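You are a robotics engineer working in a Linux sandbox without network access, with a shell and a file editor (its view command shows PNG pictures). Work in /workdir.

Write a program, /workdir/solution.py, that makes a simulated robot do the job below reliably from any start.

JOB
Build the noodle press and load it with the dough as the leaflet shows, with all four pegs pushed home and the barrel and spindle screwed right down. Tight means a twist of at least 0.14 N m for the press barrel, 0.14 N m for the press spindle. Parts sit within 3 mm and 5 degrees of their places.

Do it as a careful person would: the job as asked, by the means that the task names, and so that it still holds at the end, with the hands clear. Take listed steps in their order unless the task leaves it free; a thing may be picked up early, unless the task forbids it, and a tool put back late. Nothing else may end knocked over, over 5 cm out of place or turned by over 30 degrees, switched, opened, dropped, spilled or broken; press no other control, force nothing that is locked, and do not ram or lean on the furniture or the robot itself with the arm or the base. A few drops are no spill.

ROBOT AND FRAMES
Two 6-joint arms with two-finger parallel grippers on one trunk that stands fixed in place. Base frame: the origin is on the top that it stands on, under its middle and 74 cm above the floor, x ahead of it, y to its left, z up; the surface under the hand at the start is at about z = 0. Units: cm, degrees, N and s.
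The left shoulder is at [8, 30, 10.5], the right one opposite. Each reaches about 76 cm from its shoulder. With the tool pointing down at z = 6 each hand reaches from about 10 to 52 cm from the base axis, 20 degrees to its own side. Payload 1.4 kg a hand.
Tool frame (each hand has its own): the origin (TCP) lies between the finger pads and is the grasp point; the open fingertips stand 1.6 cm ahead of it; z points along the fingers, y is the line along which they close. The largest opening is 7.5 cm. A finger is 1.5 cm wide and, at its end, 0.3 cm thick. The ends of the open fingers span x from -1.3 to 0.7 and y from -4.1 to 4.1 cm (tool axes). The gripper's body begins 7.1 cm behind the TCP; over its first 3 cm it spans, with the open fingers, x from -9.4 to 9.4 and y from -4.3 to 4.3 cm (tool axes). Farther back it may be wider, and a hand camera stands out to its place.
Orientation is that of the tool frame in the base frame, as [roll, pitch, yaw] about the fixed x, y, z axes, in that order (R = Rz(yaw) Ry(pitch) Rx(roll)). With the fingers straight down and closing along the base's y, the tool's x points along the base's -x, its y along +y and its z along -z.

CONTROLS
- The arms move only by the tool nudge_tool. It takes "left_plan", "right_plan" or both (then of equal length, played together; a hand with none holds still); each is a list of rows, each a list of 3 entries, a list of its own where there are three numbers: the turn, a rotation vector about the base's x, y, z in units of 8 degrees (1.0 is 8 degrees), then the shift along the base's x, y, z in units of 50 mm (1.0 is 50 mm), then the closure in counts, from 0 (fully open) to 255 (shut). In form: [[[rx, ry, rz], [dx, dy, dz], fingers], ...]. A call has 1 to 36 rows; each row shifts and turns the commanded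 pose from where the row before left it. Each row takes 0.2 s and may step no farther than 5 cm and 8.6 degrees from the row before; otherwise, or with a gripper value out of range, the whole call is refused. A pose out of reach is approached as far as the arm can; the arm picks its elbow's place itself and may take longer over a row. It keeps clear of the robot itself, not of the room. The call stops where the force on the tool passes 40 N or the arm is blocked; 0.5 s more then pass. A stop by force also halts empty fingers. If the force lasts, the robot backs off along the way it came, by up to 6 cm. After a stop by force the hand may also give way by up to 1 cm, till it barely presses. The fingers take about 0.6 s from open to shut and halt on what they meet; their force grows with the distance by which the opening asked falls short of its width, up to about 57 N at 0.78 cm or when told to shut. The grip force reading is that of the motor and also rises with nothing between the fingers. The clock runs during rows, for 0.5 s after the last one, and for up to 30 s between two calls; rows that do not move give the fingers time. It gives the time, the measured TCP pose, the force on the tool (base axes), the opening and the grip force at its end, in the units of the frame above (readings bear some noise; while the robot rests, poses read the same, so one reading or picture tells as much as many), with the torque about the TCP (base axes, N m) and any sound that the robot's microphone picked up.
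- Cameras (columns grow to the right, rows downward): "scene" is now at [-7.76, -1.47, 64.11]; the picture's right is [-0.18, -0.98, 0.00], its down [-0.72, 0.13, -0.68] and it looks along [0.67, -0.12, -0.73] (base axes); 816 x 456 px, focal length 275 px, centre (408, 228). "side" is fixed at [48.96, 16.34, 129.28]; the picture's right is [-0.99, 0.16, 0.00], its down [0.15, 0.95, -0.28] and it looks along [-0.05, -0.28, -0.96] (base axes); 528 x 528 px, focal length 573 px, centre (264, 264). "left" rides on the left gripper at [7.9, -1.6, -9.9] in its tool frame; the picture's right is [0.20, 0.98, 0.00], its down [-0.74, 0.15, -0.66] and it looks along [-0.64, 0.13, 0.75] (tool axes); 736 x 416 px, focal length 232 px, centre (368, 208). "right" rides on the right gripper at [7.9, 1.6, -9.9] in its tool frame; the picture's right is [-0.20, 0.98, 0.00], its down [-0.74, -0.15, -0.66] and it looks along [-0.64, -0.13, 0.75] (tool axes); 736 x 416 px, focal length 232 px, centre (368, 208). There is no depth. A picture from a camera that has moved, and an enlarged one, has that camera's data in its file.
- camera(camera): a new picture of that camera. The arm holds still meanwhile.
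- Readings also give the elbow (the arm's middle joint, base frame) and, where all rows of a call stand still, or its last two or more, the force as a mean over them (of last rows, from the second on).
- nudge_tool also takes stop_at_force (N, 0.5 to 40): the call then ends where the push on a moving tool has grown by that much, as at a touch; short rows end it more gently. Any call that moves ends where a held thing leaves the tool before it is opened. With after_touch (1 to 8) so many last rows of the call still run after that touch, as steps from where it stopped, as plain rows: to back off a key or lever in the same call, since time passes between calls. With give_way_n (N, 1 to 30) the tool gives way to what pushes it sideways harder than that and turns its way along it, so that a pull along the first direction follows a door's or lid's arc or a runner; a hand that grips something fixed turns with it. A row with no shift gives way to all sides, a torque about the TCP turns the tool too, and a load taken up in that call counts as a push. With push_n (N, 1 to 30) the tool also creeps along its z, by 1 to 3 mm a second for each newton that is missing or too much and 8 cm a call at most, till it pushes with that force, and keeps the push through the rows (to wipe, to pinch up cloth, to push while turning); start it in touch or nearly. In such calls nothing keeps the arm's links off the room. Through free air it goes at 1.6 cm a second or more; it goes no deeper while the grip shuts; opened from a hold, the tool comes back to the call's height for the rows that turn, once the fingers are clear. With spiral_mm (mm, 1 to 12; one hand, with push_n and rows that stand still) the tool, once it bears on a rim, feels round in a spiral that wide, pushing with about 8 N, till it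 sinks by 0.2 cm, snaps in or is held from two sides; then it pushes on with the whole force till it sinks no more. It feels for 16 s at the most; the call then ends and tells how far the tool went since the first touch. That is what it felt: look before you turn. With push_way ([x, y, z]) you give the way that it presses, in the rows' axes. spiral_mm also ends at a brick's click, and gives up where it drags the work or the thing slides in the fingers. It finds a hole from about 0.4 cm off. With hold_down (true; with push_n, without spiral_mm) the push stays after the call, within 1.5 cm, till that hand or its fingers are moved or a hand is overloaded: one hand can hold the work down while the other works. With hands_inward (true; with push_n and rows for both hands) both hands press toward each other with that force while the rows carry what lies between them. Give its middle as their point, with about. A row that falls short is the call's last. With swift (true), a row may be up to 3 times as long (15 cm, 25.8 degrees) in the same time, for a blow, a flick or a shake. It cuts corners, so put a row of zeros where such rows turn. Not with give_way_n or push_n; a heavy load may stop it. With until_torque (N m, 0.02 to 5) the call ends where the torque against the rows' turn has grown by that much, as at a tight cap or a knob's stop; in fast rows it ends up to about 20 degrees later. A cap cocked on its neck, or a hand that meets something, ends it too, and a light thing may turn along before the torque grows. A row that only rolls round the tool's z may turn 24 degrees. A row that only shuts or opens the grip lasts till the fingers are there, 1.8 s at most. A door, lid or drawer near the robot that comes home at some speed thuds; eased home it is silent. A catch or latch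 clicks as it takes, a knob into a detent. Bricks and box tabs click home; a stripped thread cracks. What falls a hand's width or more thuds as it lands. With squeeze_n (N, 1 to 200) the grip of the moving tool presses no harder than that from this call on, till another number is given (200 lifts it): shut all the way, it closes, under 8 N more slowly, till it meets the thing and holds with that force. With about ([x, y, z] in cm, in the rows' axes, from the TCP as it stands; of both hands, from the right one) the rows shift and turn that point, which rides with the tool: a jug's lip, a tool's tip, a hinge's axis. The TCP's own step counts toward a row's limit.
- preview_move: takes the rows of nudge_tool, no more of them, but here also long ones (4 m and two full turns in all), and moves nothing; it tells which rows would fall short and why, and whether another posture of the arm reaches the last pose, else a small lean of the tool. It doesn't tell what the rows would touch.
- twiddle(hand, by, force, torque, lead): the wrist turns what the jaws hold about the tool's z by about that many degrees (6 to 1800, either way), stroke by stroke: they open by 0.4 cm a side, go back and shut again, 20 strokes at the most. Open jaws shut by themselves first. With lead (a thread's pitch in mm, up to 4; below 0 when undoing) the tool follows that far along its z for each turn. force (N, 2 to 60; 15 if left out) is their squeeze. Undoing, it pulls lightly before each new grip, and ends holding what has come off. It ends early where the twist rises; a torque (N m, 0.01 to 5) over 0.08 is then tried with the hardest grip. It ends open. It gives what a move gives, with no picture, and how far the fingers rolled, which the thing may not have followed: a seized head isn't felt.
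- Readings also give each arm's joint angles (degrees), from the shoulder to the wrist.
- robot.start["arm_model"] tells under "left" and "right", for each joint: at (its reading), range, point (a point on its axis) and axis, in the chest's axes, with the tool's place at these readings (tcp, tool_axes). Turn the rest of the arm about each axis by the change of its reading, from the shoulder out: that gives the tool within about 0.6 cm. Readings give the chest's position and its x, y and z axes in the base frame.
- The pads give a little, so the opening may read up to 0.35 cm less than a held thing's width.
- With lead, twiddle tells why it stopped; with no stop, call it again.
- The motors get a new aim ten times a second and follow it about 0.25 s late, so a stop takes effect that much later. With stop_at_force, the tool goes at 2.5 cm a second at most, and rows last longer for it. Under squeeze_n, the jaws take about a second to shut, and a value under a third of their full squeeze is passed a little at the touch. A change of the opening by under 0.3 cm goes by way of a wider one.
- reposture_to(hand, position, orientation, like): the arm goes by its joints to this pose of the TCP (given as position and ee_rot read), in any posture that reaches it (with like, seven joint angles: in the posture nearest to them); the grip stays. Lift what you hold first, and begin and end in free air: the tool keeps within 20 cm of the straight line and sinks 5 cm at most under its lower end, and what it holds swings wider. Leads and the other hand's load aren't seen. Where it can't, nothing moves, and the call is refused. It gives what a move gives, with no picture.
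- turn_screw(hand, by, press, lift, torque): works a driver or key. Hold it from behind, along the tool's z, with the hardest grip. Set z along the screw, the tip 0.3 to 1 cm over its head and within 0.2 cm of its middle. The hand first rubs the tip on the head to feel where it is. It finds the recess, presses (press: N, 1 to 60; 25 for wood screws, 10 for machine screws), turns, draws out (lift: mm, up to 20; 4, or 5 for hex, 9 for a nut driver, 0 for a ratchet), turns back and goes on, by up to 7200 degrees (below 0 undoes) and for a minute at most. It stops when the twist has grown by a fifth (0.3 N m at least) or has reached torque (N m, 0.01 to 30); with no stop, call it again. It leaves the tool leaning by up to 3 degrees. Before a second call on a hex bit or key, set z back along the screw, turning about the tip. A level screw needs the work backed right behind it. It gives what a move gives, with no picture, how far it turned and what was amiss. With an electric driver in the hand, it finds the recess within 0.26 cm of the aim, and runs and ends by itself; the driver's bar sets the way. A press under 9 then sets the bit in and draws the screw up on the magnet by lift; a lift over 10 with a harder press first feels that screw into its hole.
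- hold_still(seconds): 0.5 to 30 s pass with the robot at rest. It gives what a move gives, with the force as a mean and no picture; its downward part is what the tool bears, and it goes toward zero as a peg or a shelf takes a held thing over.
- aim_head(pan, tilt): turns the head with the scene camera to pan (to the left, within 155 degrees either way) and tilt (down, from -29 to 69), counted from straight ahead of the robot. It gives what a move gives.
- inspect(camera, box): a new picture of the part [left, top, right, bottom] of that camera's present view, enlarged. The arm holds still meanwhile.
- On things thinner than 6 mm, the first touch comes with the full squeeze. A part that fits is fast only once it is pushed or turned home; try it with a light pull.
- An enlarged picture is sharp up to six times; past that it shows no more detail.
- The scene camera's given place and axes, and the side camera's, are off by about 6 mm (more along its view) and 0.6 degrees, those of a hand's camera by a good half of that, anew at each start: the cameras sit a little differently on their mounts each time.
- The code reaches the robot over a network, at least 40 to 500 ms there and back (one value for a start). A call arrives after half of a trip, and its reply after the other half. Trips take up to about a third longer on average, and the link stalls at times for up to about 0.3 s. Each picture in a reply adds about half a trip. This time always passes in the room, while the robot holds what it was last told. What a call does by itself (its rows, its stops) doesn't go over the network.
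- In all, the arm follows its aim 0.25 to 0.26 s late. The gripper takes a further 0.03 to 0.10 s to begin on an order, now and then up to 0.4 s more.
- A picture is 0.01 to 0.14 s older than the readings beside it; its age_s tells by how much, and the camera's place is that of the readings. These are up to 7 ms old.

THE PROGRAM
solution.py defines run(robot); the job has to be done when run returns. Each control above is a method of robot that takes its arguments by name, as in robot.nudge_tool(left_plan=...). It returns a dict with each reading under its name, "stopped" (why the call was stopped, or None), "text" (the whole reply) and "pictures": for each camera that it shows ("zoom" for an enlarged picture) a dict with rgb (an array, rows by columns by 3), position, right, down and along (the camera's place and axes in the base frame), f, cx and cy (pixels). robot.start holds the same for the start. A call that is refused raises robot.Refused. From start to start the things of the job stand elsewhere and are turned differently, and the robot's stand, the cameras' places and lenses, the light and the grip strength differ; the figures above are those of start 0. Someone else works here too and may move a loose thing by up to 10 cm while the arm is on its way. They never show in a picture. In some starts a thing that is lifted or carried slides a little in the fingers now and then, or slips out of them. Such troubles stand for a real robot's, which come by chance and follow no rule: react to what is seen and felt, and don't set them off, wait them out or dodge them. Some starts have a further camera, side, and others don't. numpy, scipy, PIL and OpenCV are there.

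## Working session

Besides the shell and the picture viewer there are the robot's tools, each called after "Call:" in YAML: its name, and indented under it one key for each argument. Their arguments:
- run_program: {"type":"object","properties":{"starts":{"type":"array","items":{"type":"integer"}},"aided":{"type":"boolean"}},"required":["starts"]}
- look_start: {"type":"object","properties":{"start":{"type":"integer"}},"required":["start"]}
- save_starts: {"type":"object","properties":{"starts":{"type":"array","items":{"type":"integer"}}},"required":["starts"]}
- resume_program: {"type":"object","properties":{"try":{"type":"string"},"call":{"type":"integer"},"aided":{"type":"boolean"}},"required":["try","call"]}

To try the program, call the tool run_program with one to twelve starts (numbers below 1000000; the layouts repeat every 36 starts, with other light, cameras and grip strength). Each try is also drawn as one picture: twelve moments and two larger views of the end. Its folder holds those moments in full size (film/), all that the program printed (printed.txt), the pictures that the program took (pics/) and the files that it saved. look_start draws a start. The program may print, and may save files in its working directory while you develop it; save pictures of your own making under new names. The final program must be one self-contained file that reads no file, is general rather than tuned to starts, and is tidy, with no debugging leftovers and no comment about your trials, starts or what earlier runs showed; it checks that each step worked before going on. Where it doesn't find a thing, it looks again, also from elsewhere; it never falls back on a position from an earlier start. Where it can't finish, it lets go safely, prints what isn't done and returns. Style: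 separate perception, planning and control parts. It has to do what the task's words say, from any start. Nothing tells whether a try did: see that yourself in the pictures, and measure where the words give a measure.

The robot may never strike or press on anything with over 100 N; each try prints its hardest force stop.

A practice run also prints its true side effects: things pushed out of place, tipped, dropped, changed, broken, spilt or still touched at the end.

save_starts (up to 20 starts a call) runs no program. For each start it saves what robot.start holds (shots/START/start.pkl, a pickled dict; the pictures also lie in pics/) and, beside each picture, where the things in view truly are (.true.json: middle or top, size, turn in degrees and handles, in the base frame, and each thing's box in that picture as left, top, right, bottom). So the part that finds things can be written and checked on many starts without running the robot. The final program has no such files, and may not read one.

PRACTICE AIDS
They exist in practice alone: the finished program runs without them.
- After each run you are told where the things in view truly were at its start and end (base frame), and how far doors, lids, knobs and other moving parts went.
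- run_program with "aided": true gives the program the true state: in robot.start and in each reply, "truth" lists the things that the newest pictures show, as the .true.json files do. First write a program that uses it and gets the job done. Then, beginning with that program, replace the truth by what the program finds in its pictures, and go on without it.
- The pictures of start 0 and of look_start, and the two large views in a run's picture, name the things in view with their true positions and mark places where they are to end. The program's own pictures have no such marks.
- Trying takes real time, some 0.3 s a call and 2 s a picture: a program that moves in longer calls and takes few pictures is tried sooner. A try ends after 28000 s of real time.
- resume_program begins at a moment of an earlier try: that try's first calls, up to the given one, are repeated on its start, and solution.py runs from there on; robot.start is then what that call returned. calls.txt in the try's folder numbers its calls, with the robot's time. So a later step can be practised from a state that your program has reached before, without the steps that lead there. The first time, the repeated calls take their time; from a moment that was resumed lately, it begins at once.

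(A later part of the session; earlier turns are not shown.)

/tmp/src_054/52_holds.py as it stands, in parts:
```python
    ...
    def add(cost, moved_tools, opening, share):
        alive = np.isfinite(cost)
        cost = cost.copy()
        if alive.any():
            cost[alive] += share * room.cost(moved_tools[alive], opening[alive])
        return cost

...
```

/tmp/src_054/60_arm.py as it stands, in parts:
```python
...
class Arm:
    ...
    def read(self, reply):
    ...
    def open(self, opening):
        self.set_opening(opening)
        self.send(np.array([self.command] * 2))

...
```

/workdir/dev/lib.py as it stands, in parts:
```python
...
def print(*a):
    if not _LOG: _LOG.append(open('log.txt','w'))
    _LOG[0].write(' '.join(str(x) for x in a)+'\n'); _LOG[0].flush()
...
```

```bash
cd /workdir; sed -n 60,160p src/10_geometry.py; cat src/22_hand.py src/50_room.py
```

```text
    out[..., 3, 3] = 1
    return out


def apply(T, points):
    """Points carried by a pose, or by each of many poses."""
    turned = np.asarray(points, float) @ T[..., :3, :3].swapaxes(-1, -2)
    return turned + (T[:3, 3] if T.ndim == 2 else T[..., None, :3, 3])


def unit(v):
    v = np.asarray(v, float)
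    return v / np.maximum(np.linalg.norm(v, axis=-1, keepdims=True), 1e-9)


def length(v):
    return float(np.linalg.norm(v))


def wrap(degrees, period=360.0):
    return (degrees + period / 2) % period - period / 2


def azimuth(v):
    return float(np.arctan2(v[1], v[0]) / RAD)


def yaw_of(T):
    return azimuth(T[:3, 0])


def angle_between(a, b):
    return float(np.arccos(np.clip(unit(a) @ unit(b), -1, 1)) / RAD)


def tilt_of(T):
    return angle_between(T[:3, 2], UP)


def level(T):
    """The pose with the same origin and heading, standing upright."""
    return shift(T[:3, 3]) @ rot_z(yaw_of(T))


def moved(T, step):
    """T turned about its origin by step[:3] (radians) and shifted by step[3:]; either may be many."""
    step = np.asarray(step, float)
    turn = Rotation.from_rotvec(step[..., :3].copy()).as_matrix() @ T[..., :3, :3]
    out = shift(T[..., :3, 3] + step[..., 3:])
    out[..., :3, :3] = turn
    return out


def step_between(A, B):
    """The step that moves pose A to pose B."""
    turn = Rotation.from_matrix(B[..., :3, :3] @ A[..., :3, :3].swapaxes(-1, -2)).as_rotvec()
    return np.concatenate([turn, B[..., :3, 3] - A[..., :3, 3]], -1)


def distance_between(A, B):
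    """How far two poses lie apart: cm and degrees."""
    step = step_between(A, B)
    return length(step[3:]), length(step[:3]) / RAD


def straight(A, B, spacing=1.0):
    """Poses on the straight way from A to B, without A; three degrees count as one cm."""
    move, turn = distance_between(A, B)
    count = int(max(move, turn / 3) / spacing) + 1
    return moved(A, np.outer(np.arange(1, count + 1) / count, step_between(A, B)))


def turned_about(point, axis, degrees):
    """The motion, or motions, that turn the world about an axis through a point."""
    turn = np.multiply.outer(np.asarray(degrees, float) * RAD, np.r_[unit(axis), 0, 0, 0])
    return moved(shift(point), turn) @ shift(-np.asarray(point, float))


def spread(turn, move):
    """Covariance of a step from standard deviations in degrees and cm."""
    return np.diag(np.r_[np.broadcast_to(turn, 3) * RAD, np.broadcast_to(move, 3)] ** 2)


def carried_over(cov, offset):
    """The covariance of a step for a point that lies at an offset from the one that it is given for."""
    lever = np.eye(6)
    lever[3:, :3] = np.cross(np.eye(3), offset).T
    return lever @ cov @ lever.T


def along(corners, spacing):
    """Points on a chain of straight lines, no farther apart than spacing."""
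    corners = np.asarray(corners, float)
    pieces = [np.linspace(a, b, int(length((b - a)[:3]) / spacing) + 1, endpoint=False)
              for a, b in zip(corners, corners[1:])]
    return np.concatenate(pieces + [corners[-1:]])


# ======================================================================
# Models: the hand and the arm
# ======================================================================

OPEN = 7.5
FINGER_FRONT = [(0.65, 1.55, 0.3), (0.6, -1.2, 0.8), (0.6, -5.2, 2.45), (0.6, -6.2, 2.5)]    # x, z, thickness
FINGER_BACK = [(-0.45, 1.55, 0.3), (-1.4, 0.5, 0.4), (-3.0, -1.25, 0.7), (-6.0, -3.6, 1.6), (-9.4, -4.8, 2.4)]


def finger_outline():
    """The edges of the open fingers that their own camera sees against the background."""
    shape = Shape(0.17)
    for side in (-1, 1):
        for chain in ([(0.594, 0.405, 1.0), (0.623, 0.785, -1.216), (0.597, 2.461, -5.2)],
                      [(-1.4, 0.009, 0.515), (-3.0, 0.106, -1.253), (-5.0, 0.252, -3.5)]):
            points = (np.array(chain) + [0, OPEN / 2, 0]) * [1, side, 1]
                shape.line(a, b)
        shape.mark([[0.703, side * (OPEN / 2 + 0.214), 1.39]], [0, 1, 0], 4.0)
    shape.corners.append(shape.points)
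    return shape


def hand_shape(opening):
    """The hand's bulk, as far as it hides things from cameras."""
    shape = Shape().block((-9.5, -4.4, -8.2), (0.8, 4.4, -6.2)).block((-7.6, -3.2, -20), (-1.2, 3.2, -8.2))
    for side in (-1, 1):
        for outline in (FINGER_FRONT[:2] + FINGER_BACK[:3], FINGER_FRONT[1:] + FINGER_BACK[2:]):
            shape.solid([(x, side * (opening / 2 + t * k), z) for x, z, t in outline for k in (0, 1)])
    return shape


def _finger_points():
    """Points on the edges of the finger on the side of +y, with the hand shut."""
    chains = [along([(x, k * t, z) for x, z, t in edge], spacing)
              for edge, spacing in ((FINGER_FRONT, 1.0), (FINGER_BACK, 1.1)) for k in (0, 1)]
    chains.append(along([(0.6, 2.5, -6), (-9.4, 2.5, -6)], 1.5))
    chains.append(along([(-1.0, 0.75, -1.0), (-3.0, 1.7, -3.6), (-5.0, 2.3, -5.0)], 1.3))
    return np.concatenate(chains)


FINGER_POINTS = _finger_points()
PALM_BALLS = np.concatenate([      # x, y, z, radius
    along([(0, -3.6, -7.2, 1), (0, 3.6, -7.2, 1), (-8.7, 3.6, -7.2, 1), (-8.7, -3.6, -7.2, 1),
           (-1.5, -3.6, -7.2, 1)], 2),
    along([(-4.4, 0, -10, 3.3), (-4.4, 0, -17, 3.3)], 2.5), [(-8, 0, -9.2, 2)]])
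LINK_BALLS = {      # by the joint that carries them
    1: along([(0, 0, 13, 4.3), (-1, 0, 26.4, 5.2)], 5),
    2: along([(-5, 0, 1, 4.8), (-6, 0, 12, 3.9), (-6, 0, 24.5, 3.9)], 4),
    3: np.array([(0, 0, 3.5, 4.0), (0, 0, 7.4, 3.8), (-4.5, 0, 7.4, 3.9), (-7.5, 0, 7.4, 3.9)])}
CAMERA_PLACE = np.array([7.9, 1.6, -9.9])      # on the right hand; the left one is its mirror image


def camera_balls(place):
    """Balls round a hand camera at this place in the tool frame, and round its stalk."""
    centre = np.asarray(place) + [0.7, 0, -0.8]
    return np.r_[along([(0, 0, -11.8, 0.9), np.r_[centre + [-1.5, 0, -0.3], 0.9]], 2), [np.r_[centre, 1.7]]]


def spare_height(T, opening):
    """How much lower a hand with its tool at T could be over a surface; only the fingertips may come close."""
    finger = np.c_[FINGER_POINTS + [0, opening / 2, 0], np.where(FINGER_POINTS[:, 2] > -1.5, -0.3, 0)]
    balls = np.r_[finger, finger * [1, -1, 1, 1], PALM_BALLS, camera_balls(CAMERA_PLACE * [1, 0, 1])]
    return np.min(apply(T, balls[:, :3])[:, 2] - balls[:, 3]) - 0.38


class Linkage:
    """One arm's six joints, as its motors read them."""
    LOW = np.array([-148.0, -88, 2, -88, 2, -118])
    HIGH = np.array([173.0, 118, 175, 88, 178, 118])
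    UPPER_ARM, FOREARM, WRIST = 26.4, np.array([-6, 0, 24.5]), 7.4
    TOOL = np.array([4.4, 0, 16.62])
    CROOK = np.arctan2(6, 24.5) / RAD

    def __init__(self, side):
        self.sign = 1 if side == 'left' else -1
        self.foot = np.array([6, 30 * self.sign, 10.5])

    def frames(self, q):
        """The frame behind each joint, and the tool's, for one posture or many."""
        q, s = np.asarray(q, float), self.sign
        frames = [shift(self.foot) @ rot_z(-s * q[..., 0])]
        for link in (shift(2, 0, 0) @ rot_y(q[..., 1]), shift(0, 0, self.UPPER_ARM) @ rot_y(q[..., 2]),
                     shift(self.FOREARM) @ rot_y(q[..., 3]), shift(0, 0, self.WRIST) @ rot_x(s * (90 - q[..., 4])),
                     rot_z(-s * q[..., 5]), shift(self.TOOL)):
            frames.append(frames[-1] @ link)
        return frames

    def tool(self, q):
        return self.frames(q)[-1]

    def axes(self, q):
        """Direction and a point of each joint's axis, and the tool's pose."""
        frames = self.frames(q)
        picks = zip(frames, (2, 1, 1, 1, 0, 2), (-self.sign, 1, 1, 1, -self.sign, -self.sign))
        directions = np.stack([sign * frame[..., :3, column] for frame, column, sign in picks], -2)
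        return directions, np.stack([frame[..., :3, 3] for frame in frames[:6]], -2), frames[6]

    def solve(self, T):
        """Joint angles for tool poses; not numbers where the arm is too short."""
        wrist = T[..., :3, 3] - T[..., :3, :3] @ self.TOOL - self.foot
        heading = np.arctan2(wrist[..., 1], wrist[..., 0]) / RAD
        M = rot_z(-heading) @ T
        swing = np.arcsin(np.clip(-M[..., 1, 2], -1, 1)) / RAD
        pitch = (np.arctan2(M[..., 0, 2], M[..., 2, 2]) / RAD + 60) % 360 - 60
        N = rot_x(-swing) @ rot_y(-pitch) @ M
        roll = np.arctan2(N[..., 1, 0], N[..., 0, 0]) / RAD
        out = np.hypot(wrist[..., 0], wrist[..., 1]) - 2 - self.WRIST * np.sin(pitch * RAD)
        up = wrist[..., 2] - self.WRIST * np.cos(pitch * RAD)
        a, b = self.UPPER_ARM, length(self.FOREARM)
        with np.errstate(invalid='ignore'):
            bend = np.arccos((out ** 2 + up ** 2 - a * a - b * b) / (2 * a * b))
        shoulder = (np.arctan2(out, up) - np.arctan2(b * np.sin(bend), a + b * np.cos(bend))) / RAD
        elbow = bend / RAD + self.CROOK
        return np.stack([-self.sign * heading, shoulder, elbow, pitch - shoulder - elbow,
                         90 - self.sign * swing, -self.sign * roll], -1)

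    def margin(self, q):
        """Degrees left to the nearest limit or singular posture."""
        lean = np.cumsum(q[..., 1:4], -1) * RAD
        out = (2 + self.UPPER_ARM * np.sin(lean[..., 0]) + self.WRIST * np.sin(lean[..., 2])
               + length(self.FOREARM) * np.sin(lean[..., 1] - self.CROOK * RAD))
        free = np.minimum(q - self.LOW, self.HIGH - q).min(-1)
        free = np.min([free, q[..., 2] - self.CROOK - 10, 2 * (out - 9), 84 - abs(q[..., 4] - 90)], 0)
        return np.nan_to_num(free, nan=-99.0)

    def gravity(self, q, load):
        """About the torque (N m) of the arm's weight and of a load (N) at each joint."""
        directions, points, tool = self.axes(q)
        tip = tool[..., :3, 3]
        weights = [(1, points[..., 1:3, :].mean(-2), 12.8), (2, points[..., 2:4, :].mean(-2), 9.8),
                   (3, points[..., 3:5, :].mean(-2), 4.4), (4, points[..., 4, :], 3.9),
                   (5, tip - 9 * tool[..., :3, 2], 6.4), (5, tip, load)]
        torque = np.zeros(points.shape[:-1])
        for joint, centre, weight in weights:
            lever = np.cross(centre[..., None, :] - points, -UP * weight) / 100
            torque[..., :joint + 1] += np.sum(lever * directions, -1)[..., :joint + 1]
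        return torque


# ======================================================================
# Planning: free room and ways through it
# ======================================================================

class Stuck(Exception):
    """A step can't be done as things stand."""


FOLDED = np.array([-20.0, 78, 72, 90, 0])      # the outer five joints of an arm that is drawn in and up


def arm_balls(model, q, opening):
    """Centres and radii of balls that cover fingertips, fingers, palm and links, for many postures."""
    frames = model.frames(q)
    finger = FINGER_POINTS + np.multiply.outer(np.broadcast_to(opening, len(q)), [[0, 0.5, 0]])
    fingers = apply(frames[6], np.concatenate([finger, finger * [1, -1, 1]], 1))
    tips = np.tile(FINGER_POINTS[:, 2] > -1.5, 2)
    links = np.concatenate([apply(frames[joint], balls[:, :3]) for joint, balls in LINK_BALLS.items()], 1)
    return [(fingers[:, tips], 0.0), (fingers[:, ~tips], 0.0),
            (apply(frames[6], model.palm[:, :3]), model.palm[:, 3]),
            (links, np.concatenate(list(LINK_BALLS.values()))[:, 3])]


def self_gap(linkage, q, opening):
    """How much nearer the robot would let the hand come to the feet, the shoulder and the upper arm."""
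    finger = np.array([(-0.3, 0.1, -0.25), (0, 1.7, -5.9), (-4.3, -1.8, -6.4)])
    finger = finger + np.multiply.outer(np.broadcast_to(opening, len(q)), [[0, 0.5, 0]])
    camera = np.tile([8.5, -2 * linkage.sign, -11.1], (len(q), 1, 1))
    frames = linkage.frames(q)
    centres = apply(frames[6], np.concatenate([finger, finger * [1, -1, 1], camera], 1))
    from_feet = np.min([np.abs(centres - [6, y, 0]) for y in (-30, 30)], 0) - [0, 6.9, 4.5]
    from_shoulder = centres - apply(frames[1], [(0, 0, 0)]) + 0.6 * UP
    from_upper_arm = np.abs(apply(inverse(frames[1]), centres) - 13 * UP) - 13 * UP
    gaps = np.min([np.linalg.norm(np.maximum(from_feet, 0), axis=-1) - 3.7,
                   np.linalg.norm(from_shoulder, axis=-1) - 4.5,
                   np.linalg.norm(np.maximum(from_upper_arm, 0), axis=-1) - 3.8], 0)
    return (gaps - [1.6, 1.5, 4.9, 1.6, 1.5, 4.9, 2.2]).min(1)


def arm_shape(model, q):
    """An arm's bulk as convex solids."""
    _, (fingers, _), (palm, radii), _ = arm_balls(model, q[None], OPEN)
    frames = model.frames(q)
    groups = [(apply(frames[joint], balls[:, :3]), balls[:, 3]) for joint, balls in LINK_BALLS.items()]
    tips = apply(frames[6], [(0, side * 4.1, 1.6) for side in (-1, 1)])
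    groups += [(palm[0], radii), (np.r_[fingers[0], tips], np.zeros(len(fingers[0]) + 2))]
    rays = unit([ray for ray in itertools.product((-1, 0, 1), repeat=3) if any(ray)])
    shape = Shape()
    for centres, radii in groups:
        outermost = np.argmax(centres @ rays.T + radii[:, None], 0)
        shape.solid(centres[outermost] + (radii[outermost, None] + 0.2) * rays)
    return shape


class Room:
    """The room that one arm has. Its fingers may touch the handled thing, which stands on floor."""
    LEAST = np.array([0.03, 0.25, 0.35, 1.0])
    WANTED = np.array([0.8, 1.3, 1.8, 3.0])
    CRUISING = np.array([2.5, 8.0])      # gap to things and height above the table on the way

    def __init__(self, model, bodies, handled=(), floor=0.0):
        self.model, self.floor = model, floor
        self.others, self.handled, self.handles = Obstacles(bodies), Obstacles(handled), bool(handled)

    def gaps(self, q, opening):
        """The gaps of fingertips, fingers, palm and links to things, and their heights."""
        groups = arm_balls(self.model, q, opening)
        gaps = np.stack([self.others.gap(*group) for group in groups], 1)
        gaps[:, 2] = np.minimum(gaps[:, 2], self_gap(self.model.linkage, q, opening) - 0.15)
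        for k in (2, 3):
            gaps[:, k] = np.minimum(gaps[:, k], self.handled.gap(*groups[k]))
        (palm, radii), (links, thickness) = groups[2:]
        upper_arm = len(LINK_BALLS[1])
        apart = np.linalg.norm(palm[:, :, None] - links[:, None, :upper_arm], axis=-1)
        gaps[:, 3] = np.minimum(gaps[:, 3], (apart - radii[:, None] - thickness[:upper_arm]).min((1, 2)))
        return gaps, np.stack([(centres[..., 2] - radii).min(1) for centres, radii in groups], 1)

    def reach_cost(self, tools):
        q = self.model.solve(tools)
        margin = self.model.linkage.margin(q)
        near = np.maximum(margin, 0)
        return q, np.where(margin > 0, 2 * np.exp(-near / 7) + 3 * np.exp(-near / 2), np.inf)

    def cost(self, tools, opening):
        """How cramped the arm is with its tool at each of these poses; infinite where it can't be."""
        q, cost = self.reach_cost(tools)
        reached = np.isfinite(cost)
        if reached.any():
            gaps, heights = self.gaps(q[reached], np.broadcast_to(opening, cost.shape)[reached])
            heights -= self.floor
            heights[:, 0] += np.where(heights[:, 0] > 0.05, 1, -1)
            gaps = np.minimum(gaps, heights)
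            cramped = 3 * np.sum(np.maximum(1 - gaps / self.WANTED, 0) ** 2, 1)
            cost[reached] += np.where((gaps < self.LEAST).any(1), np.inf, cramped)
        return cost

    def catches(self, tools, widths):
        """Whether the fingertips would catch another thing as they shut to these widths."""
        tips = FINGER_POINTS[FINGER_POINTS[:, 2] > -1.5]
        sweep = np.concatenate([tips + np.multiply.outer(widths / 2 + short, [[0, 1, 0]]) for short in (0.05, 0.5)], 1)
        return self.others.gap(apply(tools, np.concatenate([sweep, sweep * [1, -1, 1]], 1))) < 0

    def leeway(self, q, opening, load):
        """The least gap and height of the arm and of the points that it carries in its tool's frame."""
        gaps, heights = self.gaps(q, opening)
        leeway = np.c_[gaps.min(1), heights.min(1)]
        if load is not None:
            points = apply(self.model.tool(q), load)
            leeway = np.minimum(leeway, np.c_[self.others.gap(points), points[..., 2].min(1)])
        return leeway

    def way_out(self, T, opening, load=None):
        """The end of the best straight move, up or back, that gets the tool clear of things."""
        backward = -T[:3, 2]
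        flat = unit(backward * [1, 1, 0] + 0.05 * UP)
        best = -np.inf, T
        for direction in unit([UP, UP + backward, backward, flat + backward, flat]):
            tools = shift(np.outer(np.arange(0, 9.1, 0.75), direction)) @ T
            q, cost = self.reach_cost(tools)
            count = np.isfinite(np.cumsum(cost[1:])).sum() + 1
            if count > 1 and np.isfinite(q[0]).all():
                gaps, heights = self.leeway(q[:count], opening, load).T
                worst = np.minimum.accumulate(np.minimum(gaps - min(gaps[0], 1.0), 0))
                scores = 6 * worst + gaps + 0.3 * np.minimum(heights, self.CRUISING[1])
                best = max(best, (scores.max(), tools[scores.argmax()]), key=lambda pair: pair[0])
        return best[1]

    def detours(self, start, goal, count, wild, random):
        """Postures beside the straight way. Unless wild, they leave the tool's tilt as it is."""
        linkage = self.model.linkage
        line = start + np.clip(random.uniform(-0.3, 1.3, (count, 1)), 0, 1) * (goal - start)
        tools = linkage.tool(line)
        offsets = (random.normal(size=(count, 3)) * [0.7, 0.7, 0.5] + 0.7 * UP) * random.uniform(2, 18, (count, 1))
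        nodes = linkage.solve(shift(offsets) @ tools)
        folded = np.c_[line[:, 0], np.tile(FOLDED, (count, 1))]
        nodes = np.where(np.isfinite(nodes), nodes, line)
        nodes += min(1, 3 * wild) * random.random((count, 1)) ** 2 * (folded - nodes)
        return nodes + wild * random.normal(size=nodes.shape) * random.random((count, 1)) * [25, 25, 30, 45, 45, 70]

    def exits(self, start):
        """Postures that lie straight above, behind and around one."""
        T = self.model.linkage.tool(start)
        rays = (rot_z(np.arange(0, 360, 45))[:, None] @ rot_y([-10, -45]))[..., :3, 0].reshape(-1, 3)
        q = self.model.linkage.solve(shift(np.r_[8 * rays, [4 * UP, 9 * UP, 15 * UP, -8 * T[:3, 2]]]) @ T)
        return q[np.isfinite(q).all(1)]

    def route(self, start, goal, opening, load=None):
        """Postures that lead from start to goal with room to spare, on straight lines of the joints."""
        linkage = self.model.linkage
        ends = np.array([start, goal])
        end_leeway = self.leeway(ends, opening, load)
        least_margin = min(linkage.margin(ends).min(), 5) - 1
        random = np.random.default_rng(0)

        def free(q):
            away = np.linalg.norm((q[:, None] - ends) * JOINT_SCALE, axis=-1)
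            needed = np.minimum(self.CRUISING, (end_leeway + away[..., None] * [0.15, 0.5 * slack]).min(1))
            return np.all(self.leeway(q, opening, load) > needed * slack - 0.25, 1) & (linkage.margin(q) > least_margin)

        for count, slack, wild in ((40, 1.0, 0), (100, 0.8, 0.15), (200, 0.6, 0.4), (400, 0.4, 1)):
            if free(joint_line(start, goal)).all():
                return ends
            trees = [Tree(end, free, self.exits(end)) for end in ends]
            for k, target in enumerate(self.detours(start, goal, count, wild, random)):
                one, other = trees[::-1] if k % 2 else trees
                one.grow(target)
                if other.grow(one.nodes[-1]):
                    return shortened(trees[0].last_branch()[::-1] + trees[1].last_branch()[1:], free)
        raise Stuck('there is no free way for the arm')


JOINT_SCALE = np.array([0.7, 0.7, 0.6, 0.35, 0.35, 0.2])      # about how many cm a degree moves the hand


def joint_line(a, b):
    return np.linspace(a, b, int(length((b - a) * JOINT_SCALE) / 1.3) + 3)


class Tree:
    """Postures that are linked to a root by free lines."""

    def __init__(self, root, free, first_targets):
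        self.nodes, self.parents, self.free = [root], [None], free
        for target in first_targets:
            self.grow(target, 0)

    def grow(self, target, parent=None):
        """Goes from the nearest node toward a target as far as the way is free; tells whether it gets there."""
        if parent is None:
            parent = np.linalg.norm((np.array(self.nodes) - target) * JOINT_SCALE, axis=1).argmin()
        line = joint_line(self.nodes[parent], target)
        steps = np.cumprod(self.free(line[1:])).sum()
        arrived = steps == len(line) - 1
        if arrived or steps > 2:
            for step in list(range(6, steps - 2, 6)) + [steps if arrived else steps - 1]:
                self.nodes.append(line[step])
                self.parents.append(parent)
                parent = len(self.nodes) - 1
        return arrived

    def last_branch(self):
        branch = [len(self.nodes) - 1]
        while self.parents[branch[-1]] is not None:
            branch.append(self.parents[branch[-1]])
        return [self.nodes[k] for k in branch]


def shortened(way, free):
    """The way without the corners that can be cut."""
    for _ in range(2):
        fine, way = np.concatenate([joint_line(a, b)[:-1:4] for a, b in zip(way, way[1:])] + [way[-1:]]), way[:1]
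        at, way = 0, list(way)
        while at < len(fine) - 1:
            farthest_first = range(len(fine) - 1, at + 1, -1)
            at = next((k for k in farthest_first if free(joint_line(fine[at], fine[k])).all()), at + 1)
            way.append(fine[at])
        way.reverse()
    return np.array(way)
```

```bash
cd /workdir; grep -h "MISHAP.*secure_pegs" runs/0[45]*/log.txt | head; cat > /tmp/unused.py <<'EOF'
import re,glob,ast
s=''.join(open(f).read() for f in sorted(glob.glob('/workdir/src/*.py')))
t=ast.parse(s); names=set()
for n in ast.walk(t):
    if isinstance(n,(ast.FunctionDef,ast.ClassDef)): names.add(n.name)
    if isinstance(n,ast.Name) and isinstance(n.ctx,ast.Store): names.add(n.id)
    if isinstance(n,ast.Attribute) and isinstance(n.ctx,ast.Store): names.add(n.attr)
loads=set()
for n in ast.walk(t):
    if isinstance(n,ast.Name) and isinstance(n.ctx,ast.Load): loads.add(n.id)
    if isinstance(n,ast.Attribute) and isinstance(n.ctx,ast.Load): loads.add(n.attr)
print(sorted(names-loads))
for f in ast.walk(t):
    if isinstance(f,ast.FunctionDef):
        st={n.id for n in ast.walk(f) if isinstance(n,ast.Name) and isinstance(n.ctx,ast.Store)}|{a.arg for a in f.args.args}
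        ld={n.id for n in ast.walk(f) if isinstance(n,ast.Name) and isinstance(n.ctx,ast.Load)}
        if st-ld-{'_'}: print(f.name,st-ld-{'_'})
EOF
python /tmp/unused.py; cat src/52_holds.py src/54_planner.py
```

```text
['_', 'carried_over', 'on_plane', 'run']
sights {'self'}
reach_costs {'self'}
release {'self'}


# ======================================================================
# Planning: how to hold a part, and where to put it
# ======================================================================

# A hold: the tool's pose on the part, the part's pose, and where the empty hand comes from or leaves to.
Hold = namedtuple('Hold', 'cost grip tool part back')
FINGER_GAP = 0.9
BACK_OFF = 4.5
HOVER = 2.2         # the base is carried so high
STANDOFF = 1.2      # a part waits so far from the press before it goes in


def opening_for(width, gap=FINGER_GAP):
    return np.minimum(width + 2 * gap, OPEN)


def best_holds(room, grips, poses, way, shunned, gap=FINGER_GAP, extra=0.0, from_above=False):
    """For each grip the best hold on a part at one of poses, from which it can be shifted along way.

    Holds near the shunned poses of the tool, at which something has gone wrong, cost more.
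    A hand that comes from above sees more of a small part than one that comes along its fingers."""
    tools = poses @ np.array([grip.pose for grip in grips])[:, None]
    poses = np.broadcast_to(poses, tools.shape)
    widths = np.array([grip.width for grip in grips])[:, None] + np.zeros(tools.shape[:2])

    def add(cost, moved_tools, opening, share):
        alive = np.isfinite(cost)
        cost = cost.copy()
        if alive.any():
            cost[alive] += share * room.cost(moved_tools[alive], opening[alive])
        return cost

    cost = add(np.zeros(widths.shape) + extra, tools, opening_for(widths, gap), 1.0)
    alive = np.isfinite(cost)
    if room.handles and alive.any():
        cost[alive] += np.where(room.catches(tools[alive], widths[alive]), np.inf, 0)
    for T in shunned:
        cost += 2.5 * ((np.linalg.norm(tools[..., :3, 3] - T[:3, 3], axis=-1) < 7)
                       & (np.sum(tools[..., :3, :3] * T[:3, :3], (-1, -2)) > 1 + 2 * np.cos(14 * RAD)))
    for offset in way:
        cost = add(cost, shift(offset) @ tools, widths, 0.7 / len(way))
    backward = -tools[..., :3, 2]
    options = []
    level_way = unit(backward * [1, 1, 0] + 0.1 * UP)
    prices = (0.5, 0.0, 0.7) if from_above else (0.0, 0.1, 0.2)
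    for direction, lean, price in zip((backward, UP + 0 * backward, level_way), (0, 0, 10), prices):
        option = np.where(np.sum(direction * backward, -1) < 0.55, np.inf, cost + price)
        back, half_way = (shift(share * BACK_OFF * direction) @ tools @ rot_y(-share * lean) for share in (1, 0.5))
        for stop in (back, half_way):
            option = add(option, stop, opening_for(widths, gap), 0.25)
        options.append((option, back))
    costs, backs = (np.array(values) for values in zip(*options))
    holds = []
    for g, grip in enumerate(grips):
        option, p = np.unravel_index(costs[:, g].argmin(), costs[:, g].shape)
        holds.append(Hold(costs[option, g, p], grip, tools[g, p], poses[g, p], backs[option, g, p]))
    return holds


def lift_for(kind):
    """How far a part is raised from the table."""
    return {POST: 3.5, SPINDLE: 3.7, BASE: HOVER}.get(kind, 2.5)


def way_up(kind, T, bodies):
    """The shifts by which a part is taken up from T. It has to come clear of the press; a peg first leaves its post."""
    if kind is BASE or T[2, 3] < BASE_TOP:
        return [lift_for(kind) * UP]
    obstacles, skin = Obstacles(bodies), apply(T, kind.skin)
    pulls = np.outer(np.arange(0, 4.5 if kind is PEG else 0.1, 0.5), -T[:3, 0])
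    pull = pulls[np.argmax(obstacles.gap(skin + pulls[:, None] + 1.2 * UP) > 0.4)]
    lifts = pull + np.outer(np.arange(lift_for(kind), 20), UP)
    lift = lifts[np.argmax(obstacles.gap(skin + lifts[:, None]) > 0.1)]
    return [pull, lift] if pull.any() else [lift]


ASKEW = np.array(list(itertools.product((0, -15, 15, -28, 28), (0, -10, 10))))      # degrees of turn and of lean


def askew_poses(grip):
    """Poses beside a peg's own from which the shutting fingers turn it into this grip."""
    pad, across = apply(grip.pose, (0.1, 0, 0.9)), np.cross(grip.pose[:3, 1], UP)
    rise = np.abs(np.sin(ASKEW[:, 1] * RAD)) * (grip.width / 2 + 1.2)
    return shift(np.outer(rise, UP)) @ turned_about(pad, UP, ASKEW[:, 0]) @ turned_about(pad, across, ASKEW[:, 1])


def holds_on_table(model, bodies, floor, kind, T, grips, shunned=(), askew=False):
    """The holds for picking a part up at T, or for putting it down there."""
    room = Room(model, bodies, [(kind.shape, T)], floor)
    poses = np.array([askew_poses(grip) for grip in grips]) if askew else kind.turns
    extra = np.abs(ASKEW) @ (0.03, 0.12) if askew else 0.0
    *pull, lift = way_up(kind, T, bodies)
    way = [*pull, *np.linspace(sum(pull, 0 * UP), lift, int(lift[2] / 4) + 2)[1:]]
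    return best_holds(room, grips, T @ poses, way, shunned, extra=extra, from_above=kind is PEG)


def holds_at_seat(model, bodies, press, seat, grips, shunned=()):
    """The holds for bringing a part to its seat."""
    T = press @ shift(seat.offset(seat.drop)) @ seat.pose
    distances = np.linspace(seat.drop, seat.travel + STANDOFF, int((seat.travel - seat.drop) / 4) + 2)[1:]
    way = [press[:3, :3] @ (seat.offset(distance) - seat.offset(seat.drop)) for distance in distances]
    room = Room(model, bodies, [(seat.kind.shape, T)])
    return best_holds(room, grips, T @ seat.kind.turns, way, shunned, 0.5)


# A move: an arm takes a part by a hold; put is where it sets it down for a new grip, if it has to.
Move = namedtuple('Move', 'cost arm part take put')
# A turning: each stroke begins with the grip at this heading on the press and turns clockwise by span.
Turning = namedtuple('Turning', 'cost arm grip heading span')


def total(hold):
    return hold.cost + hold.grip.cost


def gap_to_base(poses, points):
    """About the least level gap between points and a base, for many poses or many sets of points."""
    local = np.abs(apply(inverse(poses), points))
    return np.maximum(local[..., 0] - 11.5, local[..., 1] - 5.5).min(-1)


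def feasible(holds, count):
    return sorted((hold for hold in holds if np.isfinite(hold.cost)), key=total)[:count]


def least_cost(holds_by_arm):
    return min((total(hold) for holds in holds_by_arm.values() for hold in holds), default=np.inf)


class Planner:
    """Chooses the press's site, and the arm and the grip for each part."""
    PARK = np.r_[-30, FOLDED]
    REGRIP = 3.5      # what it costs to put a part down and take it anew

    def __init__(self, world, arms):
        self.world, self.arms = world, arms
        self.site = None
        self.reserved = None      # poses of the base that no part may be set down near
        self.shunned = []         # poses of a tool at which something has gone wrong in this step

    def bodies(self, arm, without=()):
        """What is in an arm's way while the other one is parked."""
        other, = (one for one in self.arms if one is not arm)
        return self.world.bodies(without) + [(arm_shape(other.model, self.PARK), ORIGIN)]

    def on_table(self, arm, part, T, grips, askew=False):
        floor = min(apply(T, part.kind.shape.vertices())[:, 2].min(), self.world.floor_at(T[:3, 3]) + 0.15)
        return holds_on_table(arm.model, self.bodies(arm, [part]), floor, part.kind, T, grips, self.shunned, askew)

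    def all_takes(self, arm, part):
        """The holds on a part that is to be set down elsewhere, the handiest first."""
        kind = part.kind
        grips = kind.grips + kind.spare + ([] if part.upright() else kind.rescue_grips(part.T))
        return feasible(self.on_table(arm, part, part.T, grips, kind is PEG and part.upright()), 30)

    def takes(self, part):
        """For each arm the handiest holds in which a part can be set down upright."""
        return {arm: [take for take in self.all_takes(arm, part) if spare_height(take.grip.pose, 0) > -0.1][:6]
                for arm in self.arms}

    def at_seat(self, arm, seat, grips, without=()):
        return holds_at_seat(arm.model, self.bodies(arm, without), self.world.one(BASE).T, seat, grips, self.shunned)

    def choose_site(self):
        """A place for the base between the trays, at which the arms can do every step."""
        base, trays = self.world.one(BASE), self.world.trays()
        sites = np.array([shift(x, y, 0) @ rot_z(90 + 0.7 * azimuth((x - 6, y)) + turn)
                          for x in np.arange(29, 42, 1.5) for y in np.arange(-16, 24, 1.0)
                          for turn in (-30, -20, -10, 0, 10, 20, 30)])
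        skins = apply(sites, BASE.skin)
        x, y = sites[:, 0, 3], sites[:, 1, 3]
        turn = np.arctan2(sites[:, 1, 0], sites[:, 0, 0]) / RAD - 90 - 0.7 * np.arctan2(y, x - 6) / RAD
        gap = Obstacles([(tray.shape, tray.T) for tray in trays]).gap(skins)
        cost = ((x - 34) / 3.5) ** 2 + (y / 9) ** 2 + (turn / 12) ** 2 + 0.5 * (3 - gap) ** 2
        cost[(gap < 0.8) | (self.world.floor_at(skins).max(1) > 0)] = np.inf
        for part in self.world.things:
            if part.kind in KIT and part is not base:
                cost += 1.5 * self.crowds_site(sites, part)
        best = np.inf, None
        for _ in range(14):
            k = cost.argmin()
            if np.isinf(cost[k]) or cost[k] > best[0] - 6:
                break
            work = self.work_at(sites[k])
            best = min(best, (0.5 * cost[k] + work, sites[k]), key=lambda pair: pair[0])
            cost[(np.hypot(x - x[k], y - y[k]) < 2.5) & (abs(turn - turn[k]) < 5)] = np.inf
        if best[1] is None:
            raise Stuck('there is no place on the table at which the arms can build the press')
        self.site = best[1]

    @staticmethod
    def crowds_site(sites, part):
        """Whether a part is in the way of a press at each of these sites."""
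        return gap_to_base(sites, apply(part.T, part.kind.skin)) < (1.5 if part.kind is POST else 3.0)

    def in_the_way(self, way):
        """The parts that the base would come too near on a way, or at its end."""
        found = []
        for part in self.world.things:
            if part.kind in KIT and part.kind is not BASE:
                gaps = gap_to_base(way, apply(part.T, part.kind.skin))
                if gaps.min() < min(1.5, gaps[0] - 0.2) or self.crowds_site(way[-1], part):
                    found.append(part)
        return found

    def way_for_base(self):
        """Level poses that lead the base to the site, past as few parts as may be."""
        base = self.world.one(BASE)
        start = shift(*base.T[:2, 3], 0) @ rot_z(yaw_of(base.T))
        fixed = Obstacles(self.world.bodies([thing for thing in self.world.things if thing.kind in KIT]))
        turn = wrap(yaw_of(self.site) - yaw_of(start), 180)
        middle = (start[:3, 3] + self.site[:3, 3]) / 2
        best = np.inf, None
        for turn, aside, share in itertools.product((turn, turn - np.copysign(180, turn)), grid((-8, -8), (8, 8), 4),
                                                    (0.5, 0, 1)):
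            via = shift(middle + aside) @ rot_z(yaw_of(start) + share * turn)
            goal = shift(self.site[:3, 3]) @ rot_z(yaw_of(start) + turn)
            way = np.r_[start[None], straight(start, via, 2), straight(via, goal, 2)]
            cost = 0.1 * length(aside) + 0.02 * abs(turn) + 0.3 * abs(share - 0.5)
            if abs(turn) < 115 and cost < best[0]:
                gaps = fixed.gap(apply(shift(HOVER * UP) @ way, BASE.skin))
                cost += 30 * (gaps.min() < min(0.7, gaps[0] - 0.2))
                cost += sum(30 if part.kind is POST else 2 for part in self.in_the_way(way))
                best = min(best, (cost, way), key=lambda pair: pair[0])
        self.reserved = best[1]
        return best[1]

    def move_along(self, way):
        """The move that brings the base farthest along a way; it is put down on the last of the poses given."""
        base = self.world.one(BASE)
        flat = self.world.floor_at(apply(way, BASE.skin)).max(1) == 0
        best = Move(np.inf, None, base, None, None)
        for arm in self.arms:
            room = Room(arm.model, self.bodies(arm, [base]))
            for take in feasible(self.on_table(arm, base, base.T, BASE.grips), 120):
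                tools = way @ inverse(base.T) @ take.tool
                costs = np.maximum(room.reach_cost(tools)[1], room.reach_cost(shift(HOVER * UP) @ tools)[1])
                ends = np.flatnonzero(np.isfinite(np.cumsum(costs)) & flat)
                if len(ends) and ends[-1] > 0:
                    end = ends[-1] + 1
                    cost = total(take) + costs[:end].max() + (end < len(way)) * (4 + 6 * (1 - end / len(way)))
                    if cost < best.cost:
                        cost += room.cost(shift(0.5 * HOVER * UP) @ tools[:end], OPEN).max()
                        best = min(best, Move(cost, arm, base, take, way[:end]), key=lambda move: move.cost)
        if np.isinf(best.cost):
            raise Stuck('no arm can bring the base between the arms')
        return best

    def work_at(self, site):
        """How awkward all steps together are with the base at a site, even if it turns a little there."""
        world = World()
        world.things = self.world.trays() + [Thing(BASE, site)]
        trial, work = Planner(world, self.arms), 0.0
        for seat in LEAFLET_ORDER:
            for turn in (-5, 2, 0) if seat.kind is BEAM else (0,):
                world.one(BASE).T = site @ rot_z(turn)
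                work += min(total(hold) for arm in self.arms for hold in trial.at_seat(arm, seat, seat.kind.grips))
            world.set_seat(seat, seat.pose)
            try:
                work += total(trial.pinch_for(seat)[1]) if seat.kind is PEG else 0
                work += trial.turning_for(seat).cost - 2 if seat.kind in TURNING_GRIPS else 0
            except Stuck:
                return np.inf
            if np.isinf(work):
                break
        return work

    def spots(self, part, rest, away_from_site=1.5):
        """Poses at which a part could rest so with room round it, and how tight it is there."""
        kind = part.kind
        yaws = np.arange(0, (kind.period or 1) if rest is ORIGIN else 360, 20)
        poses = (shift(grid((6, -56), (62, 56), 3.5))[:, None] @ rot_z(yaws) @ rest).reshape(-1, 4, 4)
        floors = self.world.floor_at(apply(poses, kind.skin))
        poses[:, 2, 3] += floors.max(1)
        skins = apply(poses, kind.skin)
        gap = Obstacles(self.world.bodies([part])).gap(skins)
        from_site = gap_to_base(self.site, skins)
        from_way = np.min([gap_to_base(T, skins) for T in self.reserved], 0)
        free = ((np.ptp(floors, axis=1) == 0) & self.world.over_table(skins, 5).all(1) & (gap > 1.0)
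                & (from_site > away_from_site) & (from_way > 2.2))
        return poses[free], (0.4 * (3 - gap) + 2 * np.exp(-from_site / 6))[free]

    def reach_costs(self, arm, kind, poses, holds):
        """For each hold's grip and each pose, a first guess at the cost from the arm's reach alone."""
        turns = kind.turns[::2] if len(kind.turns) > 2 else kind.turns
        room = Room(arm.model, [])
        return np.array([total(hold) + room.reach_cost(poses[:, None] @ turns @ hold.grip.pose)[1].min(1)
                         for hold in holds]).reshape(len(holds), len(poses))

    def regrip(self, part, takes, gives, away_from_site=1.5):
        """The best move that takes a part by one of takes, and sets it down for one of gives."""
        poses, cost = self.spots(part, ORIGIN, away_from_site)
        cost = cost + 0.01 * np.linalg.norm(poses[:, :3, 3] - part.T[:3, 3], axis=1)
        guess = cost.copy()
        for holds in (takes, gives):
            guess += np.concatenate([self.reach_costs(arm, part.kind, poses, holds[arm]) for arm in holds]
                                    + [np.full((1, len(poses)), np.inf)]).min(0)
        best = Move(np.inf, None, part, None, None)
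        for tried in range(70):
            k = guess.argmin()
            if np.isinf(guess[k]) or (tried > 12 and guess[k] > best.cost - 1.0):
                break
            guess += 0.25 * (np.linalg.norm(poses[:, :3, 3] - poses[k, :3, 3], axis=1) < 6)
            guess[k] = np.inf
            put, again = (min(((total(a) + b.cost, arm, a, b) for arm in holds if holds[arm] for a, b in
                               zip(holds[arm], self.on_table(arm, part, poses[k], [h.grip for h in holds[arm]]))),
                              key=lambda option: option[0]) for holds in (takes, gives))
            if put[0] + again[0] + cost[k] < best.cost:
                best = Move(put[0] + again[0] + cost[k], put[1], part, put[2], poses[k])
        return best

    def spot_near(self, point, arm, part, grip, rest, then=()):
        """A pose near a point at which an arm can set a part down so, and take it again by one of the grips of then."""
        poses, cost = self.spots(part, rest, -20 if part.kind is BASE else 1.5)
        cost = cost + 0.08 * np.linalg.norm(poses[:, :3, 3] - point, axis=1)
        near = np.argsort(cost)[:2000]
        poses, cost, needs = poses[near], cost[near], [grips for grips in ([grip], then) if grips]
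        for grips in needs:
            cost += self.reach_costs(arm, part.kind, poses, [Hold(0, one, None, None, None) for one in grips]).min(0)
        return next((poses[k] for k in np.argsort(cost)[:40] if np.isfinite(cost[k])
                     and all(feasible(self.on_table(arm, part, poses[k], grips), 1) for grips in needs)), None)

    def spot_for(self, arm):
        """A pose near by at which an arm can set down the part that it holds, upright if it can."""
        part = arm.held
        for _, rest in part.kind.hanging(arm.grip)[:8]:
            spot = self.spot_near(arm.tool[:3, 3], arm, part, arm.grip, rest)
            if spot is not None:
                return spot
        raise Stuck('there is no place to set the %s down' % part.kind.name)

    def rescue(self, part):
        """A move that brings a part before an arm, as nearly upright as may be; let go, it tips the rest of the way."""
        options = [Move(total(take) + cost, arm, part, take, rest) for arm in self.arms
                   for take in self.all_takes(arm, part) for cost, rest in part.kind.hanging(take.grip)[:4]]
        for move in sorted(options, key=lambda move: move.cost)[:24]:
            arm, lies = move.arm, part.kind.falls_to(move.put)[0] > max(tilt_of(part.T) - 30, 0)
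            then = part.kind.righting_grips(move.put) if lies else []
            if then or not lies:
                before_arm = arm.linkage.foot * [1, 0.9, 0] + 28 * X
                spot = self.spot_near(before_arm, arm, part, move.take.grip, move.put, then)
                if spot is not None:
                    return move._replace(put=spot)
        return Move(np.inf, None, part, None, None)

    def next_move(self, parts, gives):
        """The first move toward having one of parts in a hand by one of the grips of gives."""
        best = min((Move(total(take) + give.cost, arm, part, take, None) for part in parts for arm in gives
                    for take, give in zip(self.on_table(arm, part, part.T, part.kind.grips), gives[arm])),
                   key=lambda move: move.cost)
        ends = {arm: feasible(gives[arm], 4) for arm in gives}
        if best.cost > least_cost(ends) + self.REGRIP:
            takes = {part: self.takes(part) for part in parts}
            for part in sorted(parts, key=lambda part: least_cost(takes[part]))[:2]:
                move = self.regrip(part, takes[part], ends)
                best = min(best, move._replace(cost=move.cost + self.REGRIP - 1.5), key=lambda move: move.cost)
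        for part in parts:
            if np.isinf(best.cost) and any(ends.values()):
                best = self.rescue(part)
        return best

    def move_to_seat(self, seat):
        """The next move for a seat. A part on the press goes first, then a fallen post, and a doubtful part last."""
        parts = self.world.all(seat.kind)
        if not parts:
            raise Stuck('the %s is not found' % seat.name)
        press = Obstacles([(self.world.press_shape(), self.world.one(BASE).T)])

        def rank(part):
            on_press = part.bottom() > 1.5 and press.gap(apply(part.T, part.kind.skin)[None])[0] < 0.5
            return self.world.doubts_about(part), not on_press, part.upright() or part.kind is not POST

        for _, group in itertools.groupby(sorted(parts, key=rank), rank):
            group = list(group)
            move = self.next_move(group, {arm: self.at_seat(arm, seat, seat.kind.grips, group) for arm in self.arms})
            if np.isfinite(move.cost):
                return move
        raise Stuck('no arm can take the %s and bring it to its place' % seat.kind.name)

    def view_of(self, seat):
        """The arm and the hold from before which a hand's camera shows a seat."""
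        options = [(arm, hold) for arm in self.arms
                   for hold in holds_at_seat(arm.model, self.bodies(arm, [seat]), self.world.one(BASE).T, seat,
                                             seat.kind.grips, self.shunned)]
        arm, hold = min(options, key=lambda option: total(option[1]))
        if np.isinf(hold.cost):
            raise Stuck('no arm gets to the place of the %s' % seat.name)
        return arm, hold

    def pinch_for(self, seat):
        """The arm and the hold for pushing a peg home."""
        outward = max(seat.distance(self.world.seated[seat]) - 2.0, 0) * seat.entry
        T = self.world.one(BASE).T @ shift(outward) @ seat.pose
        options = [(arm, hold) for arm in self.arms
                   for hold in best_holds(Room(arm.model, self.bodies(arm)), PINCHES, T[None], [], self.shunned)]
        arm, hold = min(options, key=lambda option: total(option[1]))
        if np.isinf(hold.cost):
            raise Stuck('no arm can push the %s home' % seat.name)
        return arm, hold

    def turning_for(self, seat):
        """The best way to screw a part down, stroke by stroke."""
        kind, step = seat.kind, 5.0
        places = self.world.one(BASE).T @ shift(np.outer((0, seat.drop), UP)) @ seat.pose
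        headings = np.arange(0, 360, step)
        options = []
        for arm in self.arms:
            room = Room(arm.model, self.bodies(arm, [seat]), [(kind.shape, places[1])])
            for grip in TURNING_GRIPS[kind]:
                tools = places[:, None] @ rot_z(headings) @ grip.pose
                costs = room.cost(tools.reshape(-1, 4, 4), opening_for(grip.width, 0.6)).reshape(2, -1).max(0)
                for span in (105, 95, 90) if kind is SPINDLE else (70, 60, 45):
                    worst = np.max([np.roll(costs, k) for k in range(int(span / step) + 1)], 0)
                    k = worst.argmin()
                    options.append(Turning(worst[k] + grip.cost + 120 / span, arm, grip, headings[k], span))
        best = min(options, key=lambda option: option.cost)
        if np.isinf(best.cost):
            raise Stuck('no arm can screw the %s down' % seat.name)
        return best

    def move_off_site(self, part):
        """A move that sets a part down away from the site, handy for its own step."""
        seat = next(seat for seat in LEAFLET_ORDER if seat.kind is part.kind)
        gives = {arm: feasible(holds_at_seat(arm.model, [], self.site, seat, part.kind.grips), 6) for arm in self.arms}
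        move = self.regrip(part, self.takes(part), gives, 4.5)
        if np.isinf(move.cost):
            move = self.rescue(part)
        if np.isinf(move.cost):
            raise Stuck('the %s cannot be moved out of the way' % part.kind.name)
        return move

    def lookouts(self, arm):
        """Postures all round the arm's foot, high over the table, from which to search it."""
        places = [(arm.linkage.foot * [1, 1, 0] + radius * rot_z(bearing)[:3, 0] + 16 * UP, bearing)
                  for radius in (21, 30, 40) for bearing in np.arange(-100, 101, 20)]
        tools = [hand_at(place, bearing + turn, 10) for place, bearing in places for turn in (0, -70, 70)]
        return self.roomy(arm, np.array(tools))

    def roomy(self, arm, tools):
        """The postures for those poses of the tool that are far from all things, the easiest first."""
        room = Room(arm.model, self.bodies(arm))
        q, cost = room.reach_cost(tools)
        q, cost = q[np.isfinite(cost)], (cost + 0.03 * np.arange(len(cost)))[np.isfinite(cost)]
        if not len(q):
            return q
        roomy = np.all(room.leeway(q, OPEN, None) > [2.9, 8], 1)
        return q[roomy][np.argsort(cost[roomy])]

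    def viewpoints(self, arm, target, variant):
        """Postures high over the table from which the hand camera sees a point, the roomiest first."""
        foot = arm.linkage.foot
        tilt, swing, roll, aside = ((8, 0, 0, 0), (22, 14, 30, 25), (15, -14, -30, -25), (30, 0, 0, 40))[variant]
        tools = []
        for radius, extra in itertools.product((22, 27, 33), (0, -12, 12, -30, 30)):
            place = foot + radius * rot_z(azimuth(target - foot) + aside + extra)[:3, 0]
            place[2] = 14 + tilt / 5
            tools.append(hand_at(place, azimuth(target - place), tilt) @ rot_x(swing) @ rot_z(roll))
        return self.roomy(arm, np.array(tools))
```

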